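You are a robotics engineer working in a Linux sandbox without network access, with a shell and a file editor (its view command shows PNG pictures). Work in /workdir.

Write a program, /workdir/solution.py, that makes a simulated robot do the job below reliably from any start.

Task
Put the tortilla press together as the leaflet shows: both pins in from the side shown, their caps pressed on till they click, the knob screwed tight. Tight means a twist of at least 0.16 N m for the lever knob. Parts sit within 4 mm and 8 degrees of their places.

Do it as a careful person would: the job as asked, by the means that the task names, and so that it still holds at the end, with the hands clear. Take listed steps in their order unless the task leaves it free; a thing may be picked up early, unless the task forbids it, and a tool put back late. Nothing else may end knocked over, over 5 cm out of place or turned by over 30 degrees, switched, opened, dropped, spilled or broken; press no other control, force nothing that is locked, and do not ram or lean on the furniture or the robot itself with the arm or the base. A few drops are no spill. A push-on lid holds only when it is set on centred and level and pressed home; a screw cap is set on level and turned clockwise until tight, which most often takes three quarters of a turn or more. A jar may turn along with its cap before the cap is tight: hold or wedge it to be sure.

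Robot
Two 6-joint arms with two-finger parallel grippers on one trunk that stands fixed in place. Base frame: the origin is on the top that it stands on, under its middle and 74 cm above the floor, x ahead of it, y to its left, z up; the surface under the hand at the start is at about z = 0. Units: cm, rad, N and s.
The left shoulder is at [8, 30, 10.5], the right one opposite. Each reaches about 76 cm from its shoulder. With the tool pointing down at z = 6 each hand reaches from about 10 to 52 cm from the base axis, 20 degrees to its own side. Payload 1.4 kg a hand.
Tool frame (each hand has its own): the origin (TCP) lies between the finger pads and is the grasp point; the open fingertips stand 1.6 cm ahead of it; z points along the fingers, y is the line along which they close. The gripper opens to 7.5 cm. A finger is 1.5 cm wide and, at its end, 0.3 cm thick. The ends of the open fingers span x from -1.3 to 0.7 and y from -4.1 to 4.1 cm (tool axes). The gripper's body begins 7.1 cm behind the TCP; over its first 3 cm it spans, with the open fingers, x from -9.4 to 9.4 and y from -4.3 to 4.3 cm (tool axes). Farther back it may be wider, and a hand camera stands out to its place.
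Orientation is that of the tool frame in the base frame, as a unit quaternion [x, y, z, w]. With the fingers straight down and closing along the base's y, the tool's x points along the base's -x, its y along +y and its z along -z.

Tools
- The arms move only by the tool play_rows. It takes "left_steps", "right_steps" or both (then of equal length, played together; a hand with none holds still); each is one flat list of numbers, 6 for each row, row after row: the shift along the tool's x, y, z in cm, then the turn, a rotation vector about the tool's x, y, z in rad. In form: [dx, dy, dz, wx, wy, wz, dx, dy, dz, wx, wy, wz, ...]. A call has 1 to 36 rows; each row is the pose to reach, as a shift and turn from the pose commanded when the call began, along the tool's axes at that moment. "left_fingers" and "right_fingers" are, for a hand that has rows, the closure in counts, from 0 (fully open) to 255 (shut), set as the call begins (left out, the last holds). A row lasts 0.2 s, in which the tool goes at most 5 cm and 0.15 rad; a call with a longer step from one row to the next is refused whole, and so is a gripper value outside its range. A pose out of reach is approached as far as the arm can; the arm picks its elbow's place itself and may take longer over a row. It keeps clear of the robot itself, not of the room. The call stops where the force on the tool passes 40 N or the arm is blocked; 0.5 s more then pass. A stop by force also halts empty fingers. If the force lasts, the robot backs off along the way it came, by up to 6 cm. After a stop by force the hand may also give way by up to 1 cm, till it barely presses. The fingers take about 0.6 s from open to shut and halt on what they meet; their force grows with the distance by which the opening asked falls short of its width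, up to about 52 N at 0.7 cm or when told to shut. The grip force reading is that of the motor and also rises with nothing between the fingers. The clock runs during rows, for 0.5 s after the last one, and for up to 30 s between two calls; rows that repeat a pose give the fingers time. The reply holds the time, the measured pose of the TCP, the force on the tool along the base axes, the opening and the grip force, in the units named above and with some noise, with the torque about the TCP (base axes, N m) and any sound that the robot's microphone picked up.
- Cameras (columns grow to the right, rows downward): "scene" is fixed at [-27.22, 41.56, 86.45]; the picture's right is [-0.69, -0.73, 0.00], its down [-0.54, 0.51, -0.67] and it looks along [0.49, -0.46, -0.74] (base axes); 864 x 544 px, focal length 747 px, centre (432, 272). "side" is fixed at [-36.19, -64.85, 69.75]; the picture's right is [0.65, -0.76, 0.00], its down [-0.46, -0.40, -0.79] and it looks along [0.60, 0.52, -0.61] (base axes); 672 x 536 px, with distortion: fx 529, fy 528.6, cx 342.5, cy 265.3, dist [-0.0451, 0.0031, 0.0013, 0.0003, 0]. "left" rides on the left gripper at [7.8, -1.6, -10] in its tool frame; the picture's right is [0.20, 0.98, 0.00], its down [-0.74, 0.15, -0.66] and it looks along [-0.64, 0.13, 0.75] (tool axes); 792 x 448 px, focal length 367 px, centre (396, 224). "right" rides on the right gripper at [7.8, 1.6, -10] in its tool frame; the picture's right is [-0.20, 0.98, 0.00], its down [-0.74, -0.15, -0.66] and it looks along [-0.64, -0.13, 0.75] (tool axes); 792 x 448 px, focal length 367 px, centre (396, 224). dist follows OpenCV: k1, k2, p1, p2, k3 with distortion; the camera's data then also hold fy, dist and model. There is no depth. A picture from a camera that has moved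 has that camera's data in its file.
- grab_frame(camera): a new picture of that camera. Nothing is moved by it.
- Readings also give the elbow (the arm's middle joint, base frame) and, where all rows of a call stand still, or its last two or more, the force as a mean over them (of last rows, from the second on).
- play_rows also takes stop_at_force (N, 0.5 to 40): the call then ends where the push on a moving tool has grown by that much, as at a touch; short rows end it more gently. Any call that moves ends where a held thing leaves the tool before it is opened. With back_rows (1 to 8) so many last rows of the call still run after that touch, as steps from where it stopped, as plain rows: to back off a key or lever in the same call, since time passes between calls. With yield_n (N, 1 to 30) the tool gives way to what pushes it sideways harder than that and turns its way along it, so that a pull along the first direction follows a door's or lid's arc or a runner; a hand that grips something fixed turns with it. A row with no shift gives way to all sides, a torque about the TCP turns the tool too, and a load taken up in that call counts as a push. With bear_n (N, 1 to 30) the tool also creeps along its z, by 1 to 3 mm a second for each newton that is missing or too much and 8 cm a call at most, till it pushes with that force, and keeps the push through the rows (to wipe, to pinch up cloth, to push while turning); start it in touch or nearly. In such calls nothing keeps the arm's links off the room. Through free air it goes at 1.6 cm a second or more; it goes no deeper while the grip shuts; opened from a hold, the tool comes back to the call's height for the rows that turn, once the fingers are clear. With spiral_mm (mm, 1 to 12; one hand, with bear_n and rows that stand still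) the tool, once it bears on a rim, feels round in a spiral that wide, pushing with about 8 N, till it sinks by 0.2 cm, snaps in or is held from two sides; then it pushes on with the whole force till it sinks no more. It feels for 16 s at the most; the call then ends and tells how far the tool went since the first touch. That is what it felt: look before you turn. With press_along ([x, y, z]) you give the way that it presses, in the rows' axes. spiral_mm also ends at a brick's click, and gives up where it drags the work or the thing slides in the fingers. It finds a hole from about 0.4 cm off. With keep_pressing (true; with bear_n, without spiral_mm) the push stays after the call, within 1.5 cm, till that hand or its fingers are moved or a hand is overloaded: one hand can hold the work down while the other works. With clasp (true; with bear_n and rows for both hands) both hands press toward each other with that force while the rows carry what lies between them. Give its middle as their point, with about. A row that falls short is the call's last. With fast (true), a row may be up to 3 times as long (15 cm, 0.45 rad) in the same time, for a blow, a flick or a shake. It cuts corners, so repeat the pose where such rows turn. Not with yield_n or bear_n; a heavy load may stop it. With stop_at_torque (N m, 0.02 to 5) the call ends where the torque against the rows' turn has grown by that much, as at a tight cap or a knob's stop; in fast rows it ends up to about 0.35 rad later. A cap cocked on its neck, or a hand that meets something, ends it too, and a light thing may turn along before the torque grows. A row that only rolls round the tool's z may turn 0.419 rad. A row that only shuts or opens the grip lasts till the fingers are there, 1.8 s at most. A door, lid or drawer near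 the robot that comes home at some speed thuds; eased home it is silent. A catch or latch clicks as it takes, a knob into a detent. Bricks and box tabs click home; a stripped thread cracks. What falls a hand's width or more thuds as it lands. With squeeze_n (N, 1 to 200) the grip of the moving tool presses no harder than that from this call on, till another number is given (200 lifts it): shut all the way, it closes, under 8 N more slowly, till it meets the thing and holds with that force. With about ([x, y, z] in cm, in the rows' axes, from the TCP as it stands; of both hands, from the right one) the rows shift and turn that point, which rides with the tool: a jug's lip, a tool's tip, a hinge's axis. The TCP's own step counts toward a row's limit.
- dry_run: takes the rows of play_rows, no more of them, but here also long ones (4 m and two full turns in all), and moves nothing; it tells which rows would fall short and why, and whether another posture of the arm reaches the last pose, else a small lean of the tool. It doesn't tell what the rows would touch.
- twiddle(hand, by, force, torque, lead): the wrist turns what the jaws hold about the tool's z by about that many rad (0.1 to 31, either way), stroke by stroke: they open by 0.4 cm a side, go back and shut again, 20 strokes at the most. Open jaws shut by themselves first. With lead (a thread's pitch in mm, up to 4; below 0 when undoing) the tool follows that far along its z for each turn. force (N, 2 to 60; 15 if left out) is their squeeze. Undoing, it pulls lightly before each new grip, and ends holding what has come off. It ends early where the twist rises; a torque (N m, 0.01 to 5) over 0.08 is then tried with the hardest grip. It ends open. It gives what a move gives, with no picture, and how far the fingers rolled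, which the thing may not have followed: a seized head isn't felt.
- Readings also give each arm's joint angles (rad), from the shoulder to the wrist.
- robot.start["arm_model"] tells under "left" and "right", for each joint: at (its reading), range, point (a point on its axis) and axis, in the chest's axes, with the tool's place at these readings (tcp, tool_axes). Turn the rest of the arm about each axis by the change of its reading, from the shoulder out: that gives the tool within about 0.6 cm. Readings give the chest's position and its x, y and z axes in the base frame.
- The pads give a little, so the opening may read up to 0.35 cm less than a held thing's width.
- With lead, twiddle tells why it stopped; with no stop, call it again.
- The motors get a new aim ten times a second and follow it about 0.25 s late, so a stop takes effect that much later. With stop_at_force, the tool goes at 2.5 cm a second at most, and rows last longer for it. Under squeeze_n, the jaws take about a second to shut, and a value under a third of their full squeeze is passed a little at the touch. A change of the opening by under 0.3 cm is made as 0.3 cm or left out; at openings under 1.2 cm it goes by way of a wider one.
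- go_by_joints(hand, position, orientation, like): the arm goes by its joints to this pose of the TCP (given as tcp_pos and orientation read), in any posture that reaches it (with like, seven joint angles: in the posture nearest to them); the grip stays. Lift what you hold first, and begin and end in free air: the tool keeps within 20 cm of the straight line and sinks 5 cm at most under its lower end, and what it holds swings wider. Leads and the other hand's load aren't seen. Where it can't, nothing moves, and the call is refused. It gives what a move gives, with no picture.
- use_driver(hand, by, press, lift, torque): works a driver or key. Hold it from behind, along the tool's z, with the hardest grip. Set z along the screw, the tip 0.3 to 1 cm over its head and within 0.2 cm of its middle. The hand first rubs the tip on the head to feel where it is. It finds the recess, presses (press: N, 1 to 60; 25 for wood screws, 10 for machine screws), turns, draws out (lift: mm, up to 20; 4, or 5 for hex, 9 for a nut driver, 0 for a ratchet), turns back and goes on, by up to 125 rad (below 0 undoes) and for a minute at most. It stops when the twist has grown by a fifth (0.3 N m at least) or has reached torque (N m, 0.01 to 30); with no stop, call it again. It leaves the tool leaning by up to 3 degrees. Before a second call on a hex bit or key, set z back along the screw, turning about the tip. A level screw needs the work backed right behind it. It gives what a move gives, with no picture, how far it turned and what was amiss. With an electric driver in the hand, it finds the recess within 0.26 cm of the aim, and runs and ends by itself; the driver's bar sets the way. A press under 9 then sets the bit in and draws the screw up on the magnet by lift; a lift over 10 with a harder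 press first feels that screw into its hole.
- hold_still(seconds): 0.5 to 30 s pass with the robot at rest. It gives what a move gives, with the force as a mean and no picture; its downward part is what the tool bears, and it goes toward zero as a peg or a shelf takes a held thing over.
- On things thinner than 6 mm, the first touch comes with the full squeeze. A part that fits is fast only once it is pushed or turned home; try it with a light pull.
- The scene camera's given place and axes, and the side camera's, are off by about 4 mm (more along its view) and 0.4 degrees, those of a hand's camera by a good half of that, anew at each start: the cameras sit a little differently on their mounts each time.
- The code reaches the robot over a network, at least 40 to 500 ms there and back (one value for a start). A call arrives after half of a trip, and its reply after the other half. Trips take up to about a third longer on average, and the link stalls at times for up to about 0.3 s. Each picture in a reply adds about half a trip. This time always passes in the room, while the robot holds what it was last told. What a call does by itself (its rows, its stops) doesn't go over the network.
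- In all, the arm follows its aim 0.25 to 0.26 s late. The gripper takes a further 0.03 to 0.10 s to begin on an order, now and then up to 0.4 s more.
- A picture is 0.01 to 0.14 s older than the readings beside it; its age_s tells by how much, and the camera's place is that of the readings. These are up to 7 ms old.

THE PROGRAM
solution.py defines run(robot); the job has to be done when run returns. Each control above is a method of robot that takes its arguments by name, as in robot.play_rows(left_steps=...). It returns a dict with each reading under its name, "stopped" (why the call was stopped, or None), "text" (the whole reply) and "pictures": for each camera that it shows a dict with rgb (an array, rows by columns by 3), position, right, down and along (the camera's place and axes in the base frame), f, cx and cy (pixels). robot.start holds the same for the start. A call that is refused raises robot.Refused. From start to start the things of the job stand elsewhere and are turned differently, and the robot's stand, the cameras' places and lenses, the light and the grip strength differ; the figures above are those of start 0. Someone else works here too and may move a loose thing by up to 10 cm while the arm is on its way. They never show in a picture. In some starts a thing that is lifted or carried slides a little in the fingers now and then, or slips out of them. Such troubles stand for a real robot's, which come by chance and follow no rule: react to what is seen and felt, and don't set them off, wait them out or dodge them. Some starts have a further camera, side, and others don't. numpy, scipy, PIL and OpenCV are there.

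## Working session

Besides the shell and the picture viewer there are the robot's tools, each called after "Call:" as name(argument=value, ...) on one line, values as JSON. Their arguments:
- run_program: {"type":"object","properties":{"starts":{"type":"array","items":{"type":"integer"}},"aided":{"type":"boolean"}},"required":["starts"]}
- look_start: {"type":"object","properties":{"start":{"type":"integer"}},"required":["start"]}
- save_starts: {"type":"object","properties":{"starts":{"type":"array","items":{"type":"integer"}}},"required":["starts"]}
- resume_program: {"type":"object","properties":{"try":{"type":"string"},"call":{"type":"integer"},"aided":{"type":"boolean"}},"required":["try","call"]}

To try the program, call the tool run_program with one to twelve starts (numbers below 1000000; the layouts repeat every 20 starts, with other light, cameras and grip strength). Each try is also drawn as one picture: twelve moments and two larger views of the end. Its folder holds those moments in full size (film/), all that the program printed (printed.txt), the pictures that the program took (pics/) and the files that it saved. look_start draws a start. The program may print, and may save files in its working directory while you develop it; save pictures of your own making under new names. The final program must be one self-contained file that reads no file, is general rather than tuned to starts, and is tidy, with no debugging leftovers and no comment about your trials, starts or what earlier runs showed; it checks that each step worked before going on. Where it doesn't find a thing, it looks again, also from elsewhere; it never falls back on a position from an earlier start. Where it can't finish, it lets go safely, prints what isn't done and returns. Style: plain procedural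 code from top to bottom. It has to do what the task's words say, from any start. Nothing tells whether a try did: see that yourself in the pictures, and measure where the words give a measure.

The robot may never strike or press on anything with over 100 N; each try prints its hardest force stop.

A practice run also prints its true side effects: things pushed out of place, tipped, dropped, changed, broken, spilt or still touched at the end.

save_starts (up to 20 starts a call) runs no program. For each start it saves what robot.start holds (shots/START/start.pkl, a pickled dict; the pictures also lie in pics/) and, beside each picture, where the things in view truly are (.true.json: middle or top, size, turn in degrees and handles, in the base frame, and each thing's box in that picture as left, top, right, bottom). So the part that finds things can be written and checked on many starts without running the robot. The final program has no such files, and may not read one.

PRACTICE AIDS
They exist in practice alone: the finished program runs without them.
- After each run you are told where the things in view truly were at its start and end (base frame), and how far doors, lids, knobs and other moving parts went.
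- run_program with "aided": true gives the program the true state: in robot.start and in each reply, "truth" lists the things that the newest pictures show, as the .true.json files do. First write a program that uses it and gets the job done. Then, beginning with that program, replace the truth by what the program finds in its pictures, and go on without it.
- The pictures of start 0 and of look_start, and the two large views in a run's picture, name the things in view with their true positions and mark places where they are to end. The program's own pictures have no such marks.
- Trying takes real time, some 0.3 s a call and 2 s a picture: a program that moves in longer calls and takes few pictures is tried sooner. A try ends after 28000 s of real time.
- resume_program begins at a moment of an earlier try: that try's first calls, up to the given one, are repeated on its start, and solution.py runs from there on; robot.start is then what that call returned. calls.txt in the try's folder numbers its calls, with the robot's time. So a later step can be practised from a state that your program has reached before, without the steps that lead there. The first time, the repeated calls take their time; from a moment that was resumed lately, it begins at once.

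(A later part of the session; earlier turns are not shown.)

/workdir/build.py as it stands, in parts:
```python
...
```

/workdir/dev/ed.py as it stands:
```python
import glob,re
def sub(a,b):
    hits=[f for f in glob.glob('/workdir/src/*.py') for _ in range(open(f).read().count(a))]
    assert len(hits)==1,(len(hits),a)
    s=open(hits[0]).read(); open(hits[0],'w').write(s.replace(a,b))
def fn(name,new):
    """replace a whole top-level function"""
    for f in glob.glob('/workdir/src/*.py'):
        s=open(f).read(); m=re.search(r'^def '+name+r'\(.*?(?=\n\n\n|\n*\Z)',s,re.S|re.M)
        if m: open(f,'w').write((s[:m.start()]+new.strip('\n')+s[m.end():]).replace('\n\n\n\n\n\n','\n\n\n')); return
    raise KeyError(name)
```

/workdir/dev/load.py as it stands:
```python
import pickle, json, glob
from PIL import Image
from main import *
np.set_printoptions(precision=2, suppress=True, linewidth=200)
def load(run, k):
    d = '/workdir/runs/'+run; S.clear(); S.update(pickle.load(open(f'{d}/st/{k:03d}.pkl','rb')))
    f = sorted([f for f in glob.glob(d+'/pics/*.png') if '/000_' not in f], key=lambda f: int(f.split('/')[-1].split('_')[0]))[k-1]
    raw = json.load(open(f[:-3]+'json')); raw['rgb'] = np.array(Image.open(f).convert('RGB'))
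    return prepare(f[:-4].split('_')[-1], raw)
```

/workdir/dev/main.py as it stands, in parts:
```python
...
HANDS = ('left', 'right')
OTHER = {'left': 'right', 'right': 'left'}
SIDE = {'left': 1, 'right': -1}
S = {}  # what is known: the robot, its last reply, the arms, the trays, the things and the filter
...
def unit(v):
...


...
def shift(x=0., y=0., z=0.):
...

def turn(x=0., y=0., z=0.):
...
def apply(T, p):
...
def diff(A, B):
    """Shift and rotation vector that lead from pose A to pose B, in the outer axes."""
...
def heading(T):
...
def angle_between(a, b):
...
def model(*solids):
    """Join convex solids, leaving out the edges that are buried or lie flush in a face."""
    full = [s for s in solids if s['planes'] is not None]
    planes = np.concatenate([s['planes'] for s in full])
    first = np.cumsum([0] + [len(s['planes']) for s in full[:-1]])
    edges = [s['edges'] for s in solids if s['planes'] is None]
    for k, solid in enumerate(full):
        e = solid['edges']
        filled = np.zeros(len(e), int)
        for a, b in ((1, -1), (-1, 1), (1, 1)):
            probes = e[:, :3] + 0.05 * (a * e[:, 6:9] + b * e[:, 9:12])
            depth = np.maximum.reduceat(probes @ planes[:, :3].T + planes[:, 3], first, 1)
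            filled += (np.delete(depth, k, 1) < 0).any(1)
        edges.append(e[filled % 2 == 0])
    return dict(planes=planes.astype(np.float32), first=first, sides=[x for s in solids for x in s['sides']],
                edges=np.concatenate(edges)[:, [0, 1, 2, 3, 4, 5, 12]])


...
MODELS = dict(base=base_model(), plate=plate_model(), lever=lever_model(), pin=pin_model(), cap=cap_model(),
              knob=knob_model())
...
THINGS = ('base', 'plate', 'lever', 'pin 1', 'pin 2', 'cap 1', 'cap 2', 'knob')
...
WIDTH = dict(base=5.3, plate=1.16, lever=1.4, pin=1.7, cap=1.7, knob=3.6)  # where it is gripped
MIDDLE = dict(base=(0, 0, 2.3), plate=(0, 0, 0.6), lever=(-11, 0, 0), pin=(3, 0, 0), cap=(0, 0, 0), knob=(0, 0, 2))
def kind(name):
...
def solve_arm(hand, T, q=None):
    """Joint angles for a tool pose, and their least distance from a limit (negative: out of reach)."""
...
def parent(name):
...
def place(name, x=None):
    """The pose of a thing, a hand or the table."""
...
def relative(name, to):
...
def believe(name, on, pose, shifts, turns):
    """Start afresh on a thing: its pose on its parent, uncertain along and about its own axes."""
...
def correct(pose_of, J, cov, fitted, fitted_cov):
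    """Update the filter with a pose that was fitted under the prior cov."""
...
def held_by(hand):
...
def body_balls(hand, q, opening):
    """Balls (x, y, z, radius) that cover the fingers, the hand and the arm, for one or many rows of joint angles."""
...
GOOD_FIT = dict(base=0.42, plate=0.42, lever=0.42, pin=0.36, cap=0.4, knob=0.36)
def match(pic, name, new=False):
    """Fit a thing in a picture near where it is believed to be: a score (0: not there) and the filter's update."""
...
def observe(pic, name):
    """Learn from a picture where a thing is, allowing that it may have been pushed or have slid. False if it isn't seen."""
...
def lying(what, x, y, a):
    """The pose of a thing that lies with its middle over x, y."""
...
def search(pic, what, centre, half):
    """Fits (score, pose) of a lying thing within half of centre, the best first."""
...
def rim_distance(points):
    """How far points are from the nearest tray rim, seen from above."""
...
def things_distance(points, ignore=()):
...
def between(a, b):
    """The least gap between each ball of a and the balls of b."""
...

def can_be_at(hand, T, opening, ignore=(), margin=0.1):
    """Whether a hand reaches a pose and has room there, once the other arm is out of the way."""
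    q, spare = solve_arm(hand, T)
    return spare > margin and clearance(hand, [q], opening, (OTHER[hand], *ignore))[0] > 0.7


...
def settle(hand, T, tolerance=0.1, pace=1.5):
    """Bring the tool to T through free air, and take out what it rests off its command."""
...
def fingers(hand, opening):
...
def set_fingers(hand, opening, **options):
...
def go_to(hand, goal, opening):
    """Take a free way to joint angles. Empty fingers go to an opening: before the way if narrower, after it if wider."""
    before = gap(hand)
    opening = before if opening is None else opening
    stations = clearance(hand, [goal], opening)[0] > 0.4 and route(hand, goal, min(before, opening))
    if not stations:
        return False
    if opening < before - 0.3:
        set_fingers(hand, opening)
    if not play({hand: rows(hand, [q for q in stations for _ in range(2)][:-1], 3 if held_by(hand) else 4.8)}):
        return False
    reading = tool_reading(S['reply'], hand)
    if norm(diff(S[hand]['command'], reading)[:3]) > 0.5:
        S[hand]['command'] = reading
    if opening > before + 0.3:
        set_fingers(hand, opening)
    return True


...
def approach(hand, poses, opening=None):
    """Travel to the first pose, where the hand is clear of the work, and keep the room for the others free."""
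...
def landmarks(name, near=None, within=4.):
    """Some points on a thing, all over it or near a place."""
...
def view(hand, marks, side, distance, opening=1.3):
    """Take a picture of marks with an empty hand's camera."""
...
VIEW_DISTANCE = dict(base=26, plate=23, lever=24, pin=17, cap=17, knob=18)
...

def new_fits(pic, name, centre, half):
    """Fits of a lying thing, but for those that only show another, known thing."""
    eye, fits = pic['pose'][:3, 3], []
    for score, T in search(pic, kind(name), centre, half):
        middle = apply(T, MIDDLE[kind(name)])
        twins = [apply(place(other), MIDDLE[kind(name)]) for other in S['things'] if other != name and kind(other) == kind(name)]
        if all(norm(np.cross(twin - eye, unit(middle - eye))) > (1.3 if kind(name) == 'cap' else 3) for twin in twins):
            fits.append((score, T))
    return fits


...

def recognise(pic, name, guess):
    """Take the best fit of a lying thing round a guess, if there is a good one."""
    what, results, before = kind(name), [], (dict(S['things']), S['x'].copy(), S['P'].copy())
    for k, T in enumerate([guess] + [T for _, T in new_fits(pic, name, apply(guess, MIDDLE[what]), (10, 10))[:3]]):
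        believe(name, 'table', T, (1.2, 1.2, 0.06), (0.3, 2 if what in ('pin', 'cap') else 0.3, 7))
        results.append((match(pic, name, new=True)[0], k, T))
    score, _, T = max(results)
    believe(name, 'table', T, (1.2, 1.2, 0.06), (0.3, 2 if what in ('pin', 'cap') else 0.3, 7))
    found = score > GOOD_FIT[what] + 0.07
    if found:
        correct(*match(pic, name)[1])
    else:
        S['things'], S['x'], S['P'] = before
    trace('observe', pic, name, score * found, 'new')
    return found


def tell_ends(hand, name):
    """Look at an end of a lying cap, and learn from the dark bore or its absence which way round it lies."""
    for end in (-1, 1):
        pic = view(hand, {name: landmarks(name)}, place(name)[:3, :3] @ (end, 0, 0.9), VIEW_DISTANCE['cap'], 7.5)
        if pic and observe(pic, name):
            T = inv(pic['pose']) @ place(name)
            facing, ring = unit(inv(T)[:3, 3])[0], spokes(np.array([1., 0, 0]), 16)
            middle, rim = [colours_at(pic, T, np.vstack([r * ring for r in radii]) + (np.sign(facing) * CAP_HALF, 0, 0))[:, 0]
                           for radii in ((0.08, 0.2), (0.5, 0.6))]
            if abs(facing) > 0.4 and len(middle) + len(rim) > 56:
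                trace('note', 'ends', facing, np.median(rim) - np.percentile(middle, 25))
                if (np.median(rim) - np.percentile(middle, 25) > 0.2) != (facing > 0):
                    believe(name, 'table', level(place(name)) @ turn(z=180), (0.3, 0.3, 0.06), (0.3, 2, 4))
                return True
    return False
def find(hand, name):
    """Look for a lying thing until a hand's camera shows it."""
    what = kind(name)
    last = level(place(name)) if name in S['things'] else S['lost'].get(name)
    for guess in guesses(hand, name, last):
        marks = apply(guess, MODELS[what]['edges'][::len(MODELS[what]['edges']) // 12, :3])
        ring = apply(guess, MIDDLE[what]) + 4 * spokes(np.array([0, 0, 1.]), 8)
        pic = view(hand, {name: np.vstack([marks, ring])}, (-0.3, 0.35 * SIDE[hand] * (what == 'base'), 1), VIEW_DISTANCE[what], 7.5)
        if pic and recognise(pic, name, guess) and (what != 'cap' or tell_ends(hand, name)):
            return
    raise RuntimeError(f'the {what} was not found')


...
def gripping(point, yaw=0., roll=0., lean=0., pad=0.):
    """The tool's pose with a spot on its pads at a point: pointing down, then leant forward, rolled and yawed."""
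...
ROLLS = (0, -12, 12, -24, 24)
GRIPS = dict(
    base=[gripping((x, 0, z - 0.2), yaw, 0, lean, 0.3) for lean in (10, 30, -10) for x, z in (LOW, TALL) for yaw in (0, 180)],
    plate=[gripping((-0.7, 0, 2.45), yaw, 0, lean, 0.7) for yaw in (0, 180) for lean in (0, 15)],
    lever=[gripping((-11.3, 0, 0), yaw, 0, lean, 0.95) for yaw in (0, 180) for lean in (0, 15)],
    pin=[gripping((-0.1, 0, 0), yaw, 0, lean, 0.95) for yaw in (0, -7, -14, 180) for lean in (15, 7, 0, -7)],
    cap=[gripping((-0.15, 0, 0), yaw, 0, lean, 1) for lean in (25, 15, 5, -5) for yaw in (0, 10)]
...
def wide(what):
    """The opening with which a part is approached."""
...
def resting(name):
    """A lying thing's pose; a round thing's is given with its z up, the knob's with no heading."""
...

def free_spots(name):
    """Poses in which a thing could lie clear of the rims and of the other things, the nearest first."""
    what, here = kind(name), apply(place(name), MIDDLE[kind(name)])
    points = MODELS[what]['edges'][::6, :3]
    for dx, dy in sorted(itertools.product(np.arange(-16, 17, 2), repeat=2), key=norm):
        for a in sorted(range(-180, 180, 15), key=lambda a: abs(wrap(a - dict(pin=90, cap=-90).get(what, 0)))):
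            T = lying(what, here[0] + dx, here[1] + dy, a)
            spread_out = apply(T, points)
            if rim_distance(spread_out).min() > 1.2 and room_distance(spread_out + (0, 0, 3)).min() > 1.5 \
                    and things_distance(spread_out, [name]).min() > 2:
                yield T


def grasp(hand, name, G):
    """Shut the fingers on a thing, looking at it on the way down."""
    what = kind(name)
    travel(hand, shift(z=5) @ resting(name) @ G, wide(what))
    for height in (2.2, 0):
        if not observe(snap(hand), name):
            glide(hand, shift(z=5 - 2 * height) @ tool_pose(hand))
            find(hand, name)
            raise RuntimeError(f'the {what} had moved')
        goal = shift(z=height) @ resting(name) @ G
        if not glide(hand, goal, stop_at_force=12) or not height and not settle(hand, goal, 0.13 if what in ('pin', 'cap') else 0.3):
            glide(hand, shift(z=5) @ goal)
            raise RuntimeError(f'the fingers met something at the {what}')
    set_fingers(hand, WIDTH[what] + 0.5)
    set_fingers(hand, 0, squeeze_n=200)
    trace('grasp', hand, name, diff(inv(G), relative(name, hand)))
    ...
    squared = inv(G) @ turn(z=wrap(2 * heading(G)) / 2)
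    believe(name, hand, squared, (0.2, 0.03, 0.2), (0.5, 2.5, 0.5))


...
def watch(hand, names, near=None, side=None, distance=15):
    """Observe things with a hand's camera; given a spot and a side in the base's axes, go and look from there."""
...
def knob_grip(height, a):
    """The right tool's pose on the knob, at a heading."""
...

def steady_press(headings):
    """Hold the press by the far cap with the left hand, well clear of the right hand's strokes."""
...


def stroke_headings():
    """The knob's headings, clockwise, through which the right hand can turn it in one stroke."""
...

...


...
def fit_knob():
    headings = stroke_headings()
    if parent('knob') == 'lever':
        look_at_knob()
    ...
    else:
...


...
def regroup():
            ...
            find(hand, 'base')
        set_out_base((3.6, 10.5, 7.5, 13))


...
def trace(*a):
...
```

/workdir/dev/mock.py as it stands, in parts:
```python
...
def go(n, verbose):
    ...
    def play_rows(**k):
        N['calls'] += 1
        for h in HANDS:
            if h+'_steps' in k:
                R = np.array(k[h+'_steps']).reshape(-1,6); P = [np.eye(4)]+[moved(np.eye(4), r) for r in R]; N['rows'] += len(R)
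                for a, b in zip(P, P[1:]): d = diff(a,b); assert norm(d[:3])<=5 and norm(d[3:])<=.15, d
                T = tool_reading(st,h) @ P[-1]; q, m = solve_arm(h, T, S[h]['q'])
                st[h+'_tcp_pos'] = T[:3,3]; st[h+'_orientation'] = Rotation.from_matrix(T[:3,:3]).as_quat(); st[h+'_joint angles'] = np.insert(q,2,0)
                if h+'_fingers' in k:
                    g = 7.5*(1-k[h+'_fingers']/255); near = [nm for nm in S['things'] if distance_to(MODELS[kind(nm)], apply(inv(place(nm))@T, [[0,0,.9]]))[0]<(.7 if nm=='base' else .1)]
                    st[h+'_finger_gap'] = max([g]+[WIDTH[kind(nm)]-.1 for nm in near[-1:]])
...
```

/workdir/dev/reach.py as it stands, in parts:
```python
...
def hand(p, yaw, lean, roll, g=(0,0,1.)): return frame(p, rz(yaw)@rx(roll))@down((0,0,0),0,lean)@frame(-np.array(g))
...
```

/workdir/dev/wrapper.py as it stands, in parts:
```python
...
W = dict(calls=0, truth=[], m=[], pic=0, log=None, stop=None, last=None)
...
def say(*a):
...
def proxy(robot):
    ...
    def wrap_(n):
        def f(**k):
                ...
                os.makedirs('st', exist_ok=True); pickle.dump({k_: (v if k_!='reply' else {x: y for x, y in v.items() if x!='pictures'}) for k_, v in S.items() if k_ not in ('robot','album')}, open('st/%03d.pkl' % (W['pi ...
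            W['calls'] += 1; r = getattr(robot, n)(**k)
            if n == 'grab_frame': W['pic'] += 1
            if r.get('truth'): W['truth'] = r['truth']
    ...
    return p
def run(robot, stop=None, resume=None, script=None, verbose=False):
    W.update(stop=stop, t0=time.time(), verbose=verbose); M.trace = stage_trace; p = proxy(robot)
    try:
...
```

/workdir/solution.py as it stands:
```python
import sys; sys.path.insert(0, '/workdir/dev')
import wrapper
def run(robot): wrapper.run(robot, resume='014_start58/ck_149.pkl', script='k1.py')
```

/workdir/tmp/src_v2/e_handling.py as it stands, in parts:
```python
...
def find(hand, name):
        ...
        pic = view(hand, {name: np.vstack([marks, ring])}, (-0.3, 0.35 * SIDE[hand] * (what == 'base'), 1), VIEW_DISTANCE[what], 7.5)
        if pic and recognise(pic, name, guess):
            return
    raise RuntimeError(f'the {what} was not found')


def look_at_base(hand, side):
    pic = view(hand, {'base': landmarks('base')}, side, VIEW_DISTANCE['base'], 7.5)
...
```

```bash
cd /workdir/dev; export OMP_NUM_THREADS=1; cat > e0.py <<'E'
from ed import *
sub('''def can_be_at(hand, T, opening, ignore=(), margin=0.1):''', '''def can_be_at(hand, T, opening, ignore=(), margin=0.1, room=0.7):''')
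sub('''(OTHER[hand], *ignore))[0] > 0.7''', '''(OTHER[hand], *ignore))[0] > room''')
sub("3 if held_by(hand) else 4.8", "2 if held_by(hand) else 4.8")
fn('new_fits', '''def new_fits(pic, name, centre, half):
    """Fits of a lying thing, but for those that only show another, known thing. What has fallen may lie on top of something."""
    what, eye = kind(name), pic['pose'][:3, 3]
    twins = [apply(place(other), MIDDLE[what]) - eye for other in S['things'] if other != name and kind(other) == what]
    fits = [(score, shift(z=z) @ T) for z in ((0, 1.3, 2.8) if name in S['lost'] else (0,))
            for score, T in search(dict(pic, pose=shift(z=-z) @ pic['pose']), what, centre, half)]
    return [(score, T) for score, T in sorted(fits, key=lambda fit: -fit[0])
            if all(norm(np.cross(twin, unit(apply(T, MIDDLE[what]) - eye))) > (1.3 if what == 'cap' else 3) for twin in twins)]
''')
fn('recognise', '''def recognise(pic, name, guess):
    """Take the best fit of a lying thing round a guess, if there is a good one."""
    what, results, before = kind(name), [], (dict(S['things']), S['x'].copy(), S['P'].copy())
    doubts = ((1.2, 1.2, 0.8), (4, 5, 7)) if name in S['lost'] else flat_doubts(what)
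    for k, T in enumerate([guess] + [T for _, T in new_fits(pic, name, apply(guess, MIDDLE[what]), (10, 10))[:3]]):
        believe(name, 'table', T, *doubts)
        results.append((match(pic, name, new=True)[0], k, T))
    score, _, T = max(results)
    believe(name, 'table', T, *doubts)
    found = score > GOOD_FIT[what] + 0.07
    if found:
        correct(*match(pic, name)[1])
    else:
        S['things'], S['x'], S['P'] = before
    trace('observe', pic, name, score * found, 'new')
    return found


def see_how_it_fell(hand, name):
    """Look at a fallen thing from two more sides, to tell whether it lies flat or on top of something."""
    what = kind(name)
    for side in ((0.7, 0.5 * SIDE[hand], 1), (-0.5, SIDE[hand], 0.8)):
        pic = view(hand, {name: landmarks(name)}, side, VIEW_DISTANCE[what], 7.5)
        if pic:
            observe(pic, name)
    flat = lying(what, *apply(place(name), MIDDLE[what])[:2], heading(place(name)))
    corners = MODELS[what]['edges'][:, :3] * (1, what == 'plate', 0)
    trace('note', 'fell', diff(flat, place(name)))
    if np.abs(apply(place(name), corners) - apply(flat, corners))[:, 2].max() < 0.7:
        believe(name, 'table', flat, *flat_doubts(what))
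''')
sub('''def new_fits(''', '''def flat_doubts(what):
    return (1.2, 1.2, 0.06), (0.3, 2 if what in ('pin', 'cap') else 0.3, 7)


def new_fits(''')
sub('''        if pic and recognise(pic, name, guess) and (what != 'cap' or tell_ends(hand, name)):
            return
''', '''        if pic and recognise(pic, name, guess):
            if name in S['lost']:
                see_how_it_fell(hand, name)
            if what != 'cap' or tell_ends(hand, name):
                return
''')
sub('''def free_spots(name):''', '''def tight_grips(hand, name):
    """Grips for a thing that lies against something: moved sideways, so that one finger comes down close along it."""
    what = kind(name)
    for G in GRIPS[what]:
        probes = apply(resting(name) @ G, [(0, s * (WIDTH[what] / 2 + 0.7), 1) for s in (1, -1)])
        room = np.minimum(rim_distance(probes), things_distance(probes, [name]))
        G = G @ shift(y=np.sign(room[0] - room[1]) * (1.4 if what in ('pin', 'cap') else 0.95))
        if can_be_at(hand, resting(name) @ G, wide(what), [name], 0.03, -0.3):
            yield G


def free_spots(name):''')
sub('''is not None]
            spots = ''', '''is not None]
            possible = possible or list(tight_grips(hand, name))
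            spots = ''')
sub('''    believe(name, hand, squared, (0.2''', '''    believe(name, hand, shift(y=-squared[1, 3]) @ squared, (0.2''')
fn('steady_press', '''def steady_press(hold):
    """Hold the press by the far cap with the left hand."""
    approach('left', [shift(z=4) @ place('base') @ hold, place('base') @ hold], wide('cap'))
    watch('left', ['base'])
    settle('left', place('base') @ hold, 0.2)
    set_fingers('left', WIDTH['cap'] + 0.5)
    set_fingers('left', WIDTH['cap'] - 0.35)
''')
fn('stroke_headings', '''def stroke_headings(left=None):
    """The knob's headings, clockwise, through which the right hand can turn it in one stroke, clear of the left arm's balls."""
    def possible(a):
        return all(can_be_at('right', knob_grip(z, a), wide('knob'), THINGS, 0.04) for z in (0, 2.5)) \\
            and (left is None or between(swing([a]), left).min() > 1.9)

    run = max((list(run) for good, run in itertools.groupby(np.arange(210, -70, -7.5), possible) if good), key=len, default=[])
    if len(run) < 8:
        raise RuntimeError('there is no room to turn the knob')
    return run[max(1, (len(run) - 20) // 2):-1][:20]


def swing(headings):
    return body_balls('right', [solve_arm('right', knob_grip(0, a))[0] for a in headings], wide('knob')).reshape(-1, 4)


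def plan_screwing():
    """The left hand's hold on the far cap that leaves the right hand most room, and the headings of a stroke."""
    right, options = swing(stroke_headings()), []
    for lean, roll in itertools.product((25, 15, 35, 45), ROLLS):
        hold = relative('cap 2', 'base') @ turn(x=roll) @ gripping((-0.15, 0, 0), 0, 0, lean, 1)
        poses = [shift(z=z) @ place('base') @ hold for z in (0, 4)]
        if all(can_be_at('left', T, wide('cap'), THINGS) for T in poses):
            left = body_balls('left', [solve_arm('left', T)[0] for T in poses], wide('cap')).reshape(-1, 4)
            options.append((min(4, between(left, right).min()), hold, left))
    if not options:
        raise RuntimeError('the press cannot be held')
    _, hold, left = max(options, key=lambda option: option[0])
    trace('note', 'steady', _)
    return hold, stroke_headings(left)
''')
sub('''    headings = stroke_headings()
    if parent('knob')''', '''    hold, headings = plan_screwing()
    if parent('knob')''')
sub("    steady_press(headings)", "    steady_press(hold)")
E
python3 e0.py; python3 ../build.py; cat > t0.py <<'E'
from load import *
import main as M
S.clear(); S.update(pickle.load(open(f'/workdir/runs/014_start50/ck_519.pkl','rb'))['S'])
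r=[0]
M.trace = lambda *a: r.__setitem__(0, a[2])
for x in (25, 27.5, 30.5):
  for y in (-8, -4, 4, 7, 9):
    o = []
    for a in (-12, -5, 0, 10):
        believe('base','table',shift(x,y)@turn(z=a),.1,1)
        try: hold, h = plan_screwing(); o.append('%d:%d/%.1f/l%.0f' % (a, len(h), r[0], angle_between(hold[:3,2], (0,0,-1))))
        except RuntimeError as e: o.append('%d:%s' % (a, str(e)[-9:]))
    print(x, y, *o)
E
python3 t0.py
```

```text
25 -8 -12:20/4.0/l25 -5:20/4.0/l25 0:20/4.0/l25 10:20/4.0/l25
25 -4 -12:20/4.0/l35 -5:20/4.0/l25 0:20/4.0/l25 10:20/4.0/l25
25 4 -12:20/4.0/l45 -5:20/4.0/l35 0:20/4.0/l25 10:20/4.0/l25
25 7 -12:20/3.0/l45 -5:20/4.0/l45 0:20/4.0/l35 10:20/4.0/l25
25 9 -12:9/1.7/l46 -5:20/3.7/l45 0:20/4.0/l45 10:20/4.0/l25
27.5 -8 -12:20/4.0/l35 -5:20/4.0/l25 0:20/4.0/l25 10:20/4.0/l25
27.5 -4 -12:20/4.0/l35 -5:20/4.0/l25 0:20/4.0/l25 10:20/4.0/l25
27.5 4 -12:20/3.5/l45 -5:20/4.0/l45 0:20/4.0/l35 10:20/4.0/l25
27.5 7 -12:20/2.3/l45 -5:20/4.0/l45 0:20/4.0/l35 10:20/4.0/l25
27.5 9 -12: the knob -5:20/3.2/l45 0:20/4.0/l45 10:20/4.0/l25
30.5 -8 -12:20/4.0/l35 -5:20/4.0/l35 0:20/4.0/l25 10:20/4.0/l25
30.5 -4 -12:20/4.0/l45 -5:20/4.0/l35 0:20/4.0/l25 10:20/4.0/l25
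30.5 4 -12:20/2.6/l45 -5:20/4.0/l45 0:20/4.0/l35 10:20/4.0/l25
30.5 7 -12: the knob -5:20/3.3/l45 0:20/4.0/l45 10:20/4.0/l25
30.5 9 -12: the knob -5:20/2.5/l45 0:20/3.7/l45 10:20/4.0/l35
```

```bash
cd /workdir/dev; export OMP_NUM_THREADS=1; cat > e0.py <<'E'
from ed import *
sub("min(4, between(left, right).min())", "min(3, between(left, right).min())")
sub("(3.6, 10.5, 7.5, 13)", "(3.6, 9.5, 7.5, 10)")
s = open('wrapper.py').read()
s = s.replace("""            W['calls'] += 1; r = getattr(robot, n)(**k)
""", """            for h in HANDS:
                nm = S.get('things') and held_by(h)
                if nm in W.get('drops', ()) and list(k) == [h+'_steps'] and len(k[h+'_steps']) >= 60 and W['rng'].random() < (0.6 if len(k[h+'_steps']) == 120 else 1):
                    W['drops'].remove(nm); j = int(W['rng'].integers(2, len(k[h+'_steps'])//6))
                    robot.play_rows(**{h+'_steps': k[h+'_steps'][:6*j]}); robot.play_rows(**{h+'_steps': [0.]*12}, **fingers(h, WIDTH[kind(nm)]+1.5))
                    r = robot.play_rows(**{h+'_steps': [0.]*18, h+'_fingers': 255}); W['calls'] += 3; say('DROP', nm, j, r[h+'_tcp_pos']); return dict(r, stopped='dropped')
            W['calls'] += 1; r = getattr(robot, n)(**k)
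""").replace("verbose=False):\n    W.update(", "verbose=False, drops=()):\n    W.update(drops=list(drops), rng=np.random.default_rng(), ")
open('wrapper.py','w').write(s)
E
python3 e0.py; cd ..; python3 build.py dev "verbose=True, drops=THINGS" ; sed -i "s/drops=THINGS/drops=['plate','pin 1','cap 1','lever','pin 2','cap 2','knob']/" solution.py; cat solution.py; cd dev; (python3 mock.py 10 3 > /tmp/m1.txt 2>&1 & python3 mock.py 5 14 > /tmp/m2.txt 2>&1; wait); cat /tmp/m1.txt /tmp/m2.txt
```

```text
import sys; sys.path.insert(0, '/workdir/dev')
import wrapper
def run(robot): wrapper.run(robot, verbose=True, drops=['plate','pin 1','cap 1','lever','pin 2','cap 2','knob'])
The press is put together.
10 {'pics': 87, 'rows': 2440, 'calls': 264, 'strokes': 3} cpu 56 base [27.5  4.4] basel platel pin 1r cap 1l [l m0.87 d13 c4.4] [l m0.87 d13 c4.4] [l m0.87 d13 c4.4] [r m0.47 d7 c4.4] [r m0.47 d7 c4.4] [r m0.47 d7 c4.4] leverr pin 2r cap 2l [l m0.81 d10 c6.1] [l m0.81 d10 c6.1] [l m0.81 d10 c6.1] [r m0.62 d6 c6.1] [r m0.62 d6 c6.1] [r m0.62 d6 c6.1] steady 3.0 knobr
The press is put together.
3 {'pics': 87, 'rows': 2475, 'calls': 263, 'strokes': 3} cpu 58 base [27.5  0. ] basel platel pin 1r cap 1l [l m0.84 d13 c6.1] [l m0.84 d13 c6.1] [l m0.84 d13 c6.1] [r m0.39 d6 c6.1] [r m0.39 d6 c6.1] [r m0.39 d6 c6.1] leverr pin 2r cap 2l [l m0.86 d10 c6.1] [l m0.86 d10 c6.1] [l m0.86 d10 c6.1] [r m0.56 d5 c6.1] [r m0.56 d5 c6.1] [r m0.56 d5 c6.1] steady 3.0 knobr
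The press is put together.
5 {'pics': 87, 'rows': 2482, 'calls': 268, 'strokes': 3} cpu 57 base [27.5  0. ] basel platel pin 1r cap 1l [l m0.84 d13 c6.1] [l m0.84 d13 c6.1] [l m0.84 d13 c6.1] [r m0.39 d6 c6.1] [r m0.39 d6 c6.1] [r m0.39 d6 c6.1] leverr pin 2r cap 2l [l m0.86 d10 c6.1] [l m0.86 d10 c6.1] [l m0.86 d10 c6.1] [r m0.56 d5 c6.1] [r m0.56 d5 c6.1] [r m0.56 d5 c6.1] steady 3.0 knobr
The press is put together.
14 {'pics': 90, 'rows': 2497, 'calls': 275, 'strokes': 3} cpu 58 base [27.5  0. ] baser basel platel pin 1r cap 1l [l m0.84 d13 c6.1] [l m0.84 d13 c6.1] [l m0.84 d13 c6.1] [r m0.39 d6 c6.1] [r m0.39 d6 c6.1] [r m0.39 d6 c6.1] leverr pin 2r cap 2l [l m0.86 d10 c6.1] [l m0.86 d10 c6.1] [l m0.86 d10 c6.1] [r m0.56 d5 c6.1] [r m0.56 d5 c6.1] [r m0.56 d5 c6.1] steady 3.0 knobr
```

```bash
cd /workdir; sed -i "s/drops=list(drops)/drops=[d for d in drops if np.random.default_rng().random() < share]/; s/drops=()):/drops=(), share=1):/" dev/wrapper.py; python3 build.py dev "verbose=True, share=0.5, drops=['plate','pin 1','cap 1','lever','pin 2','cap 2','knob']"
```

```text
(no output)
```

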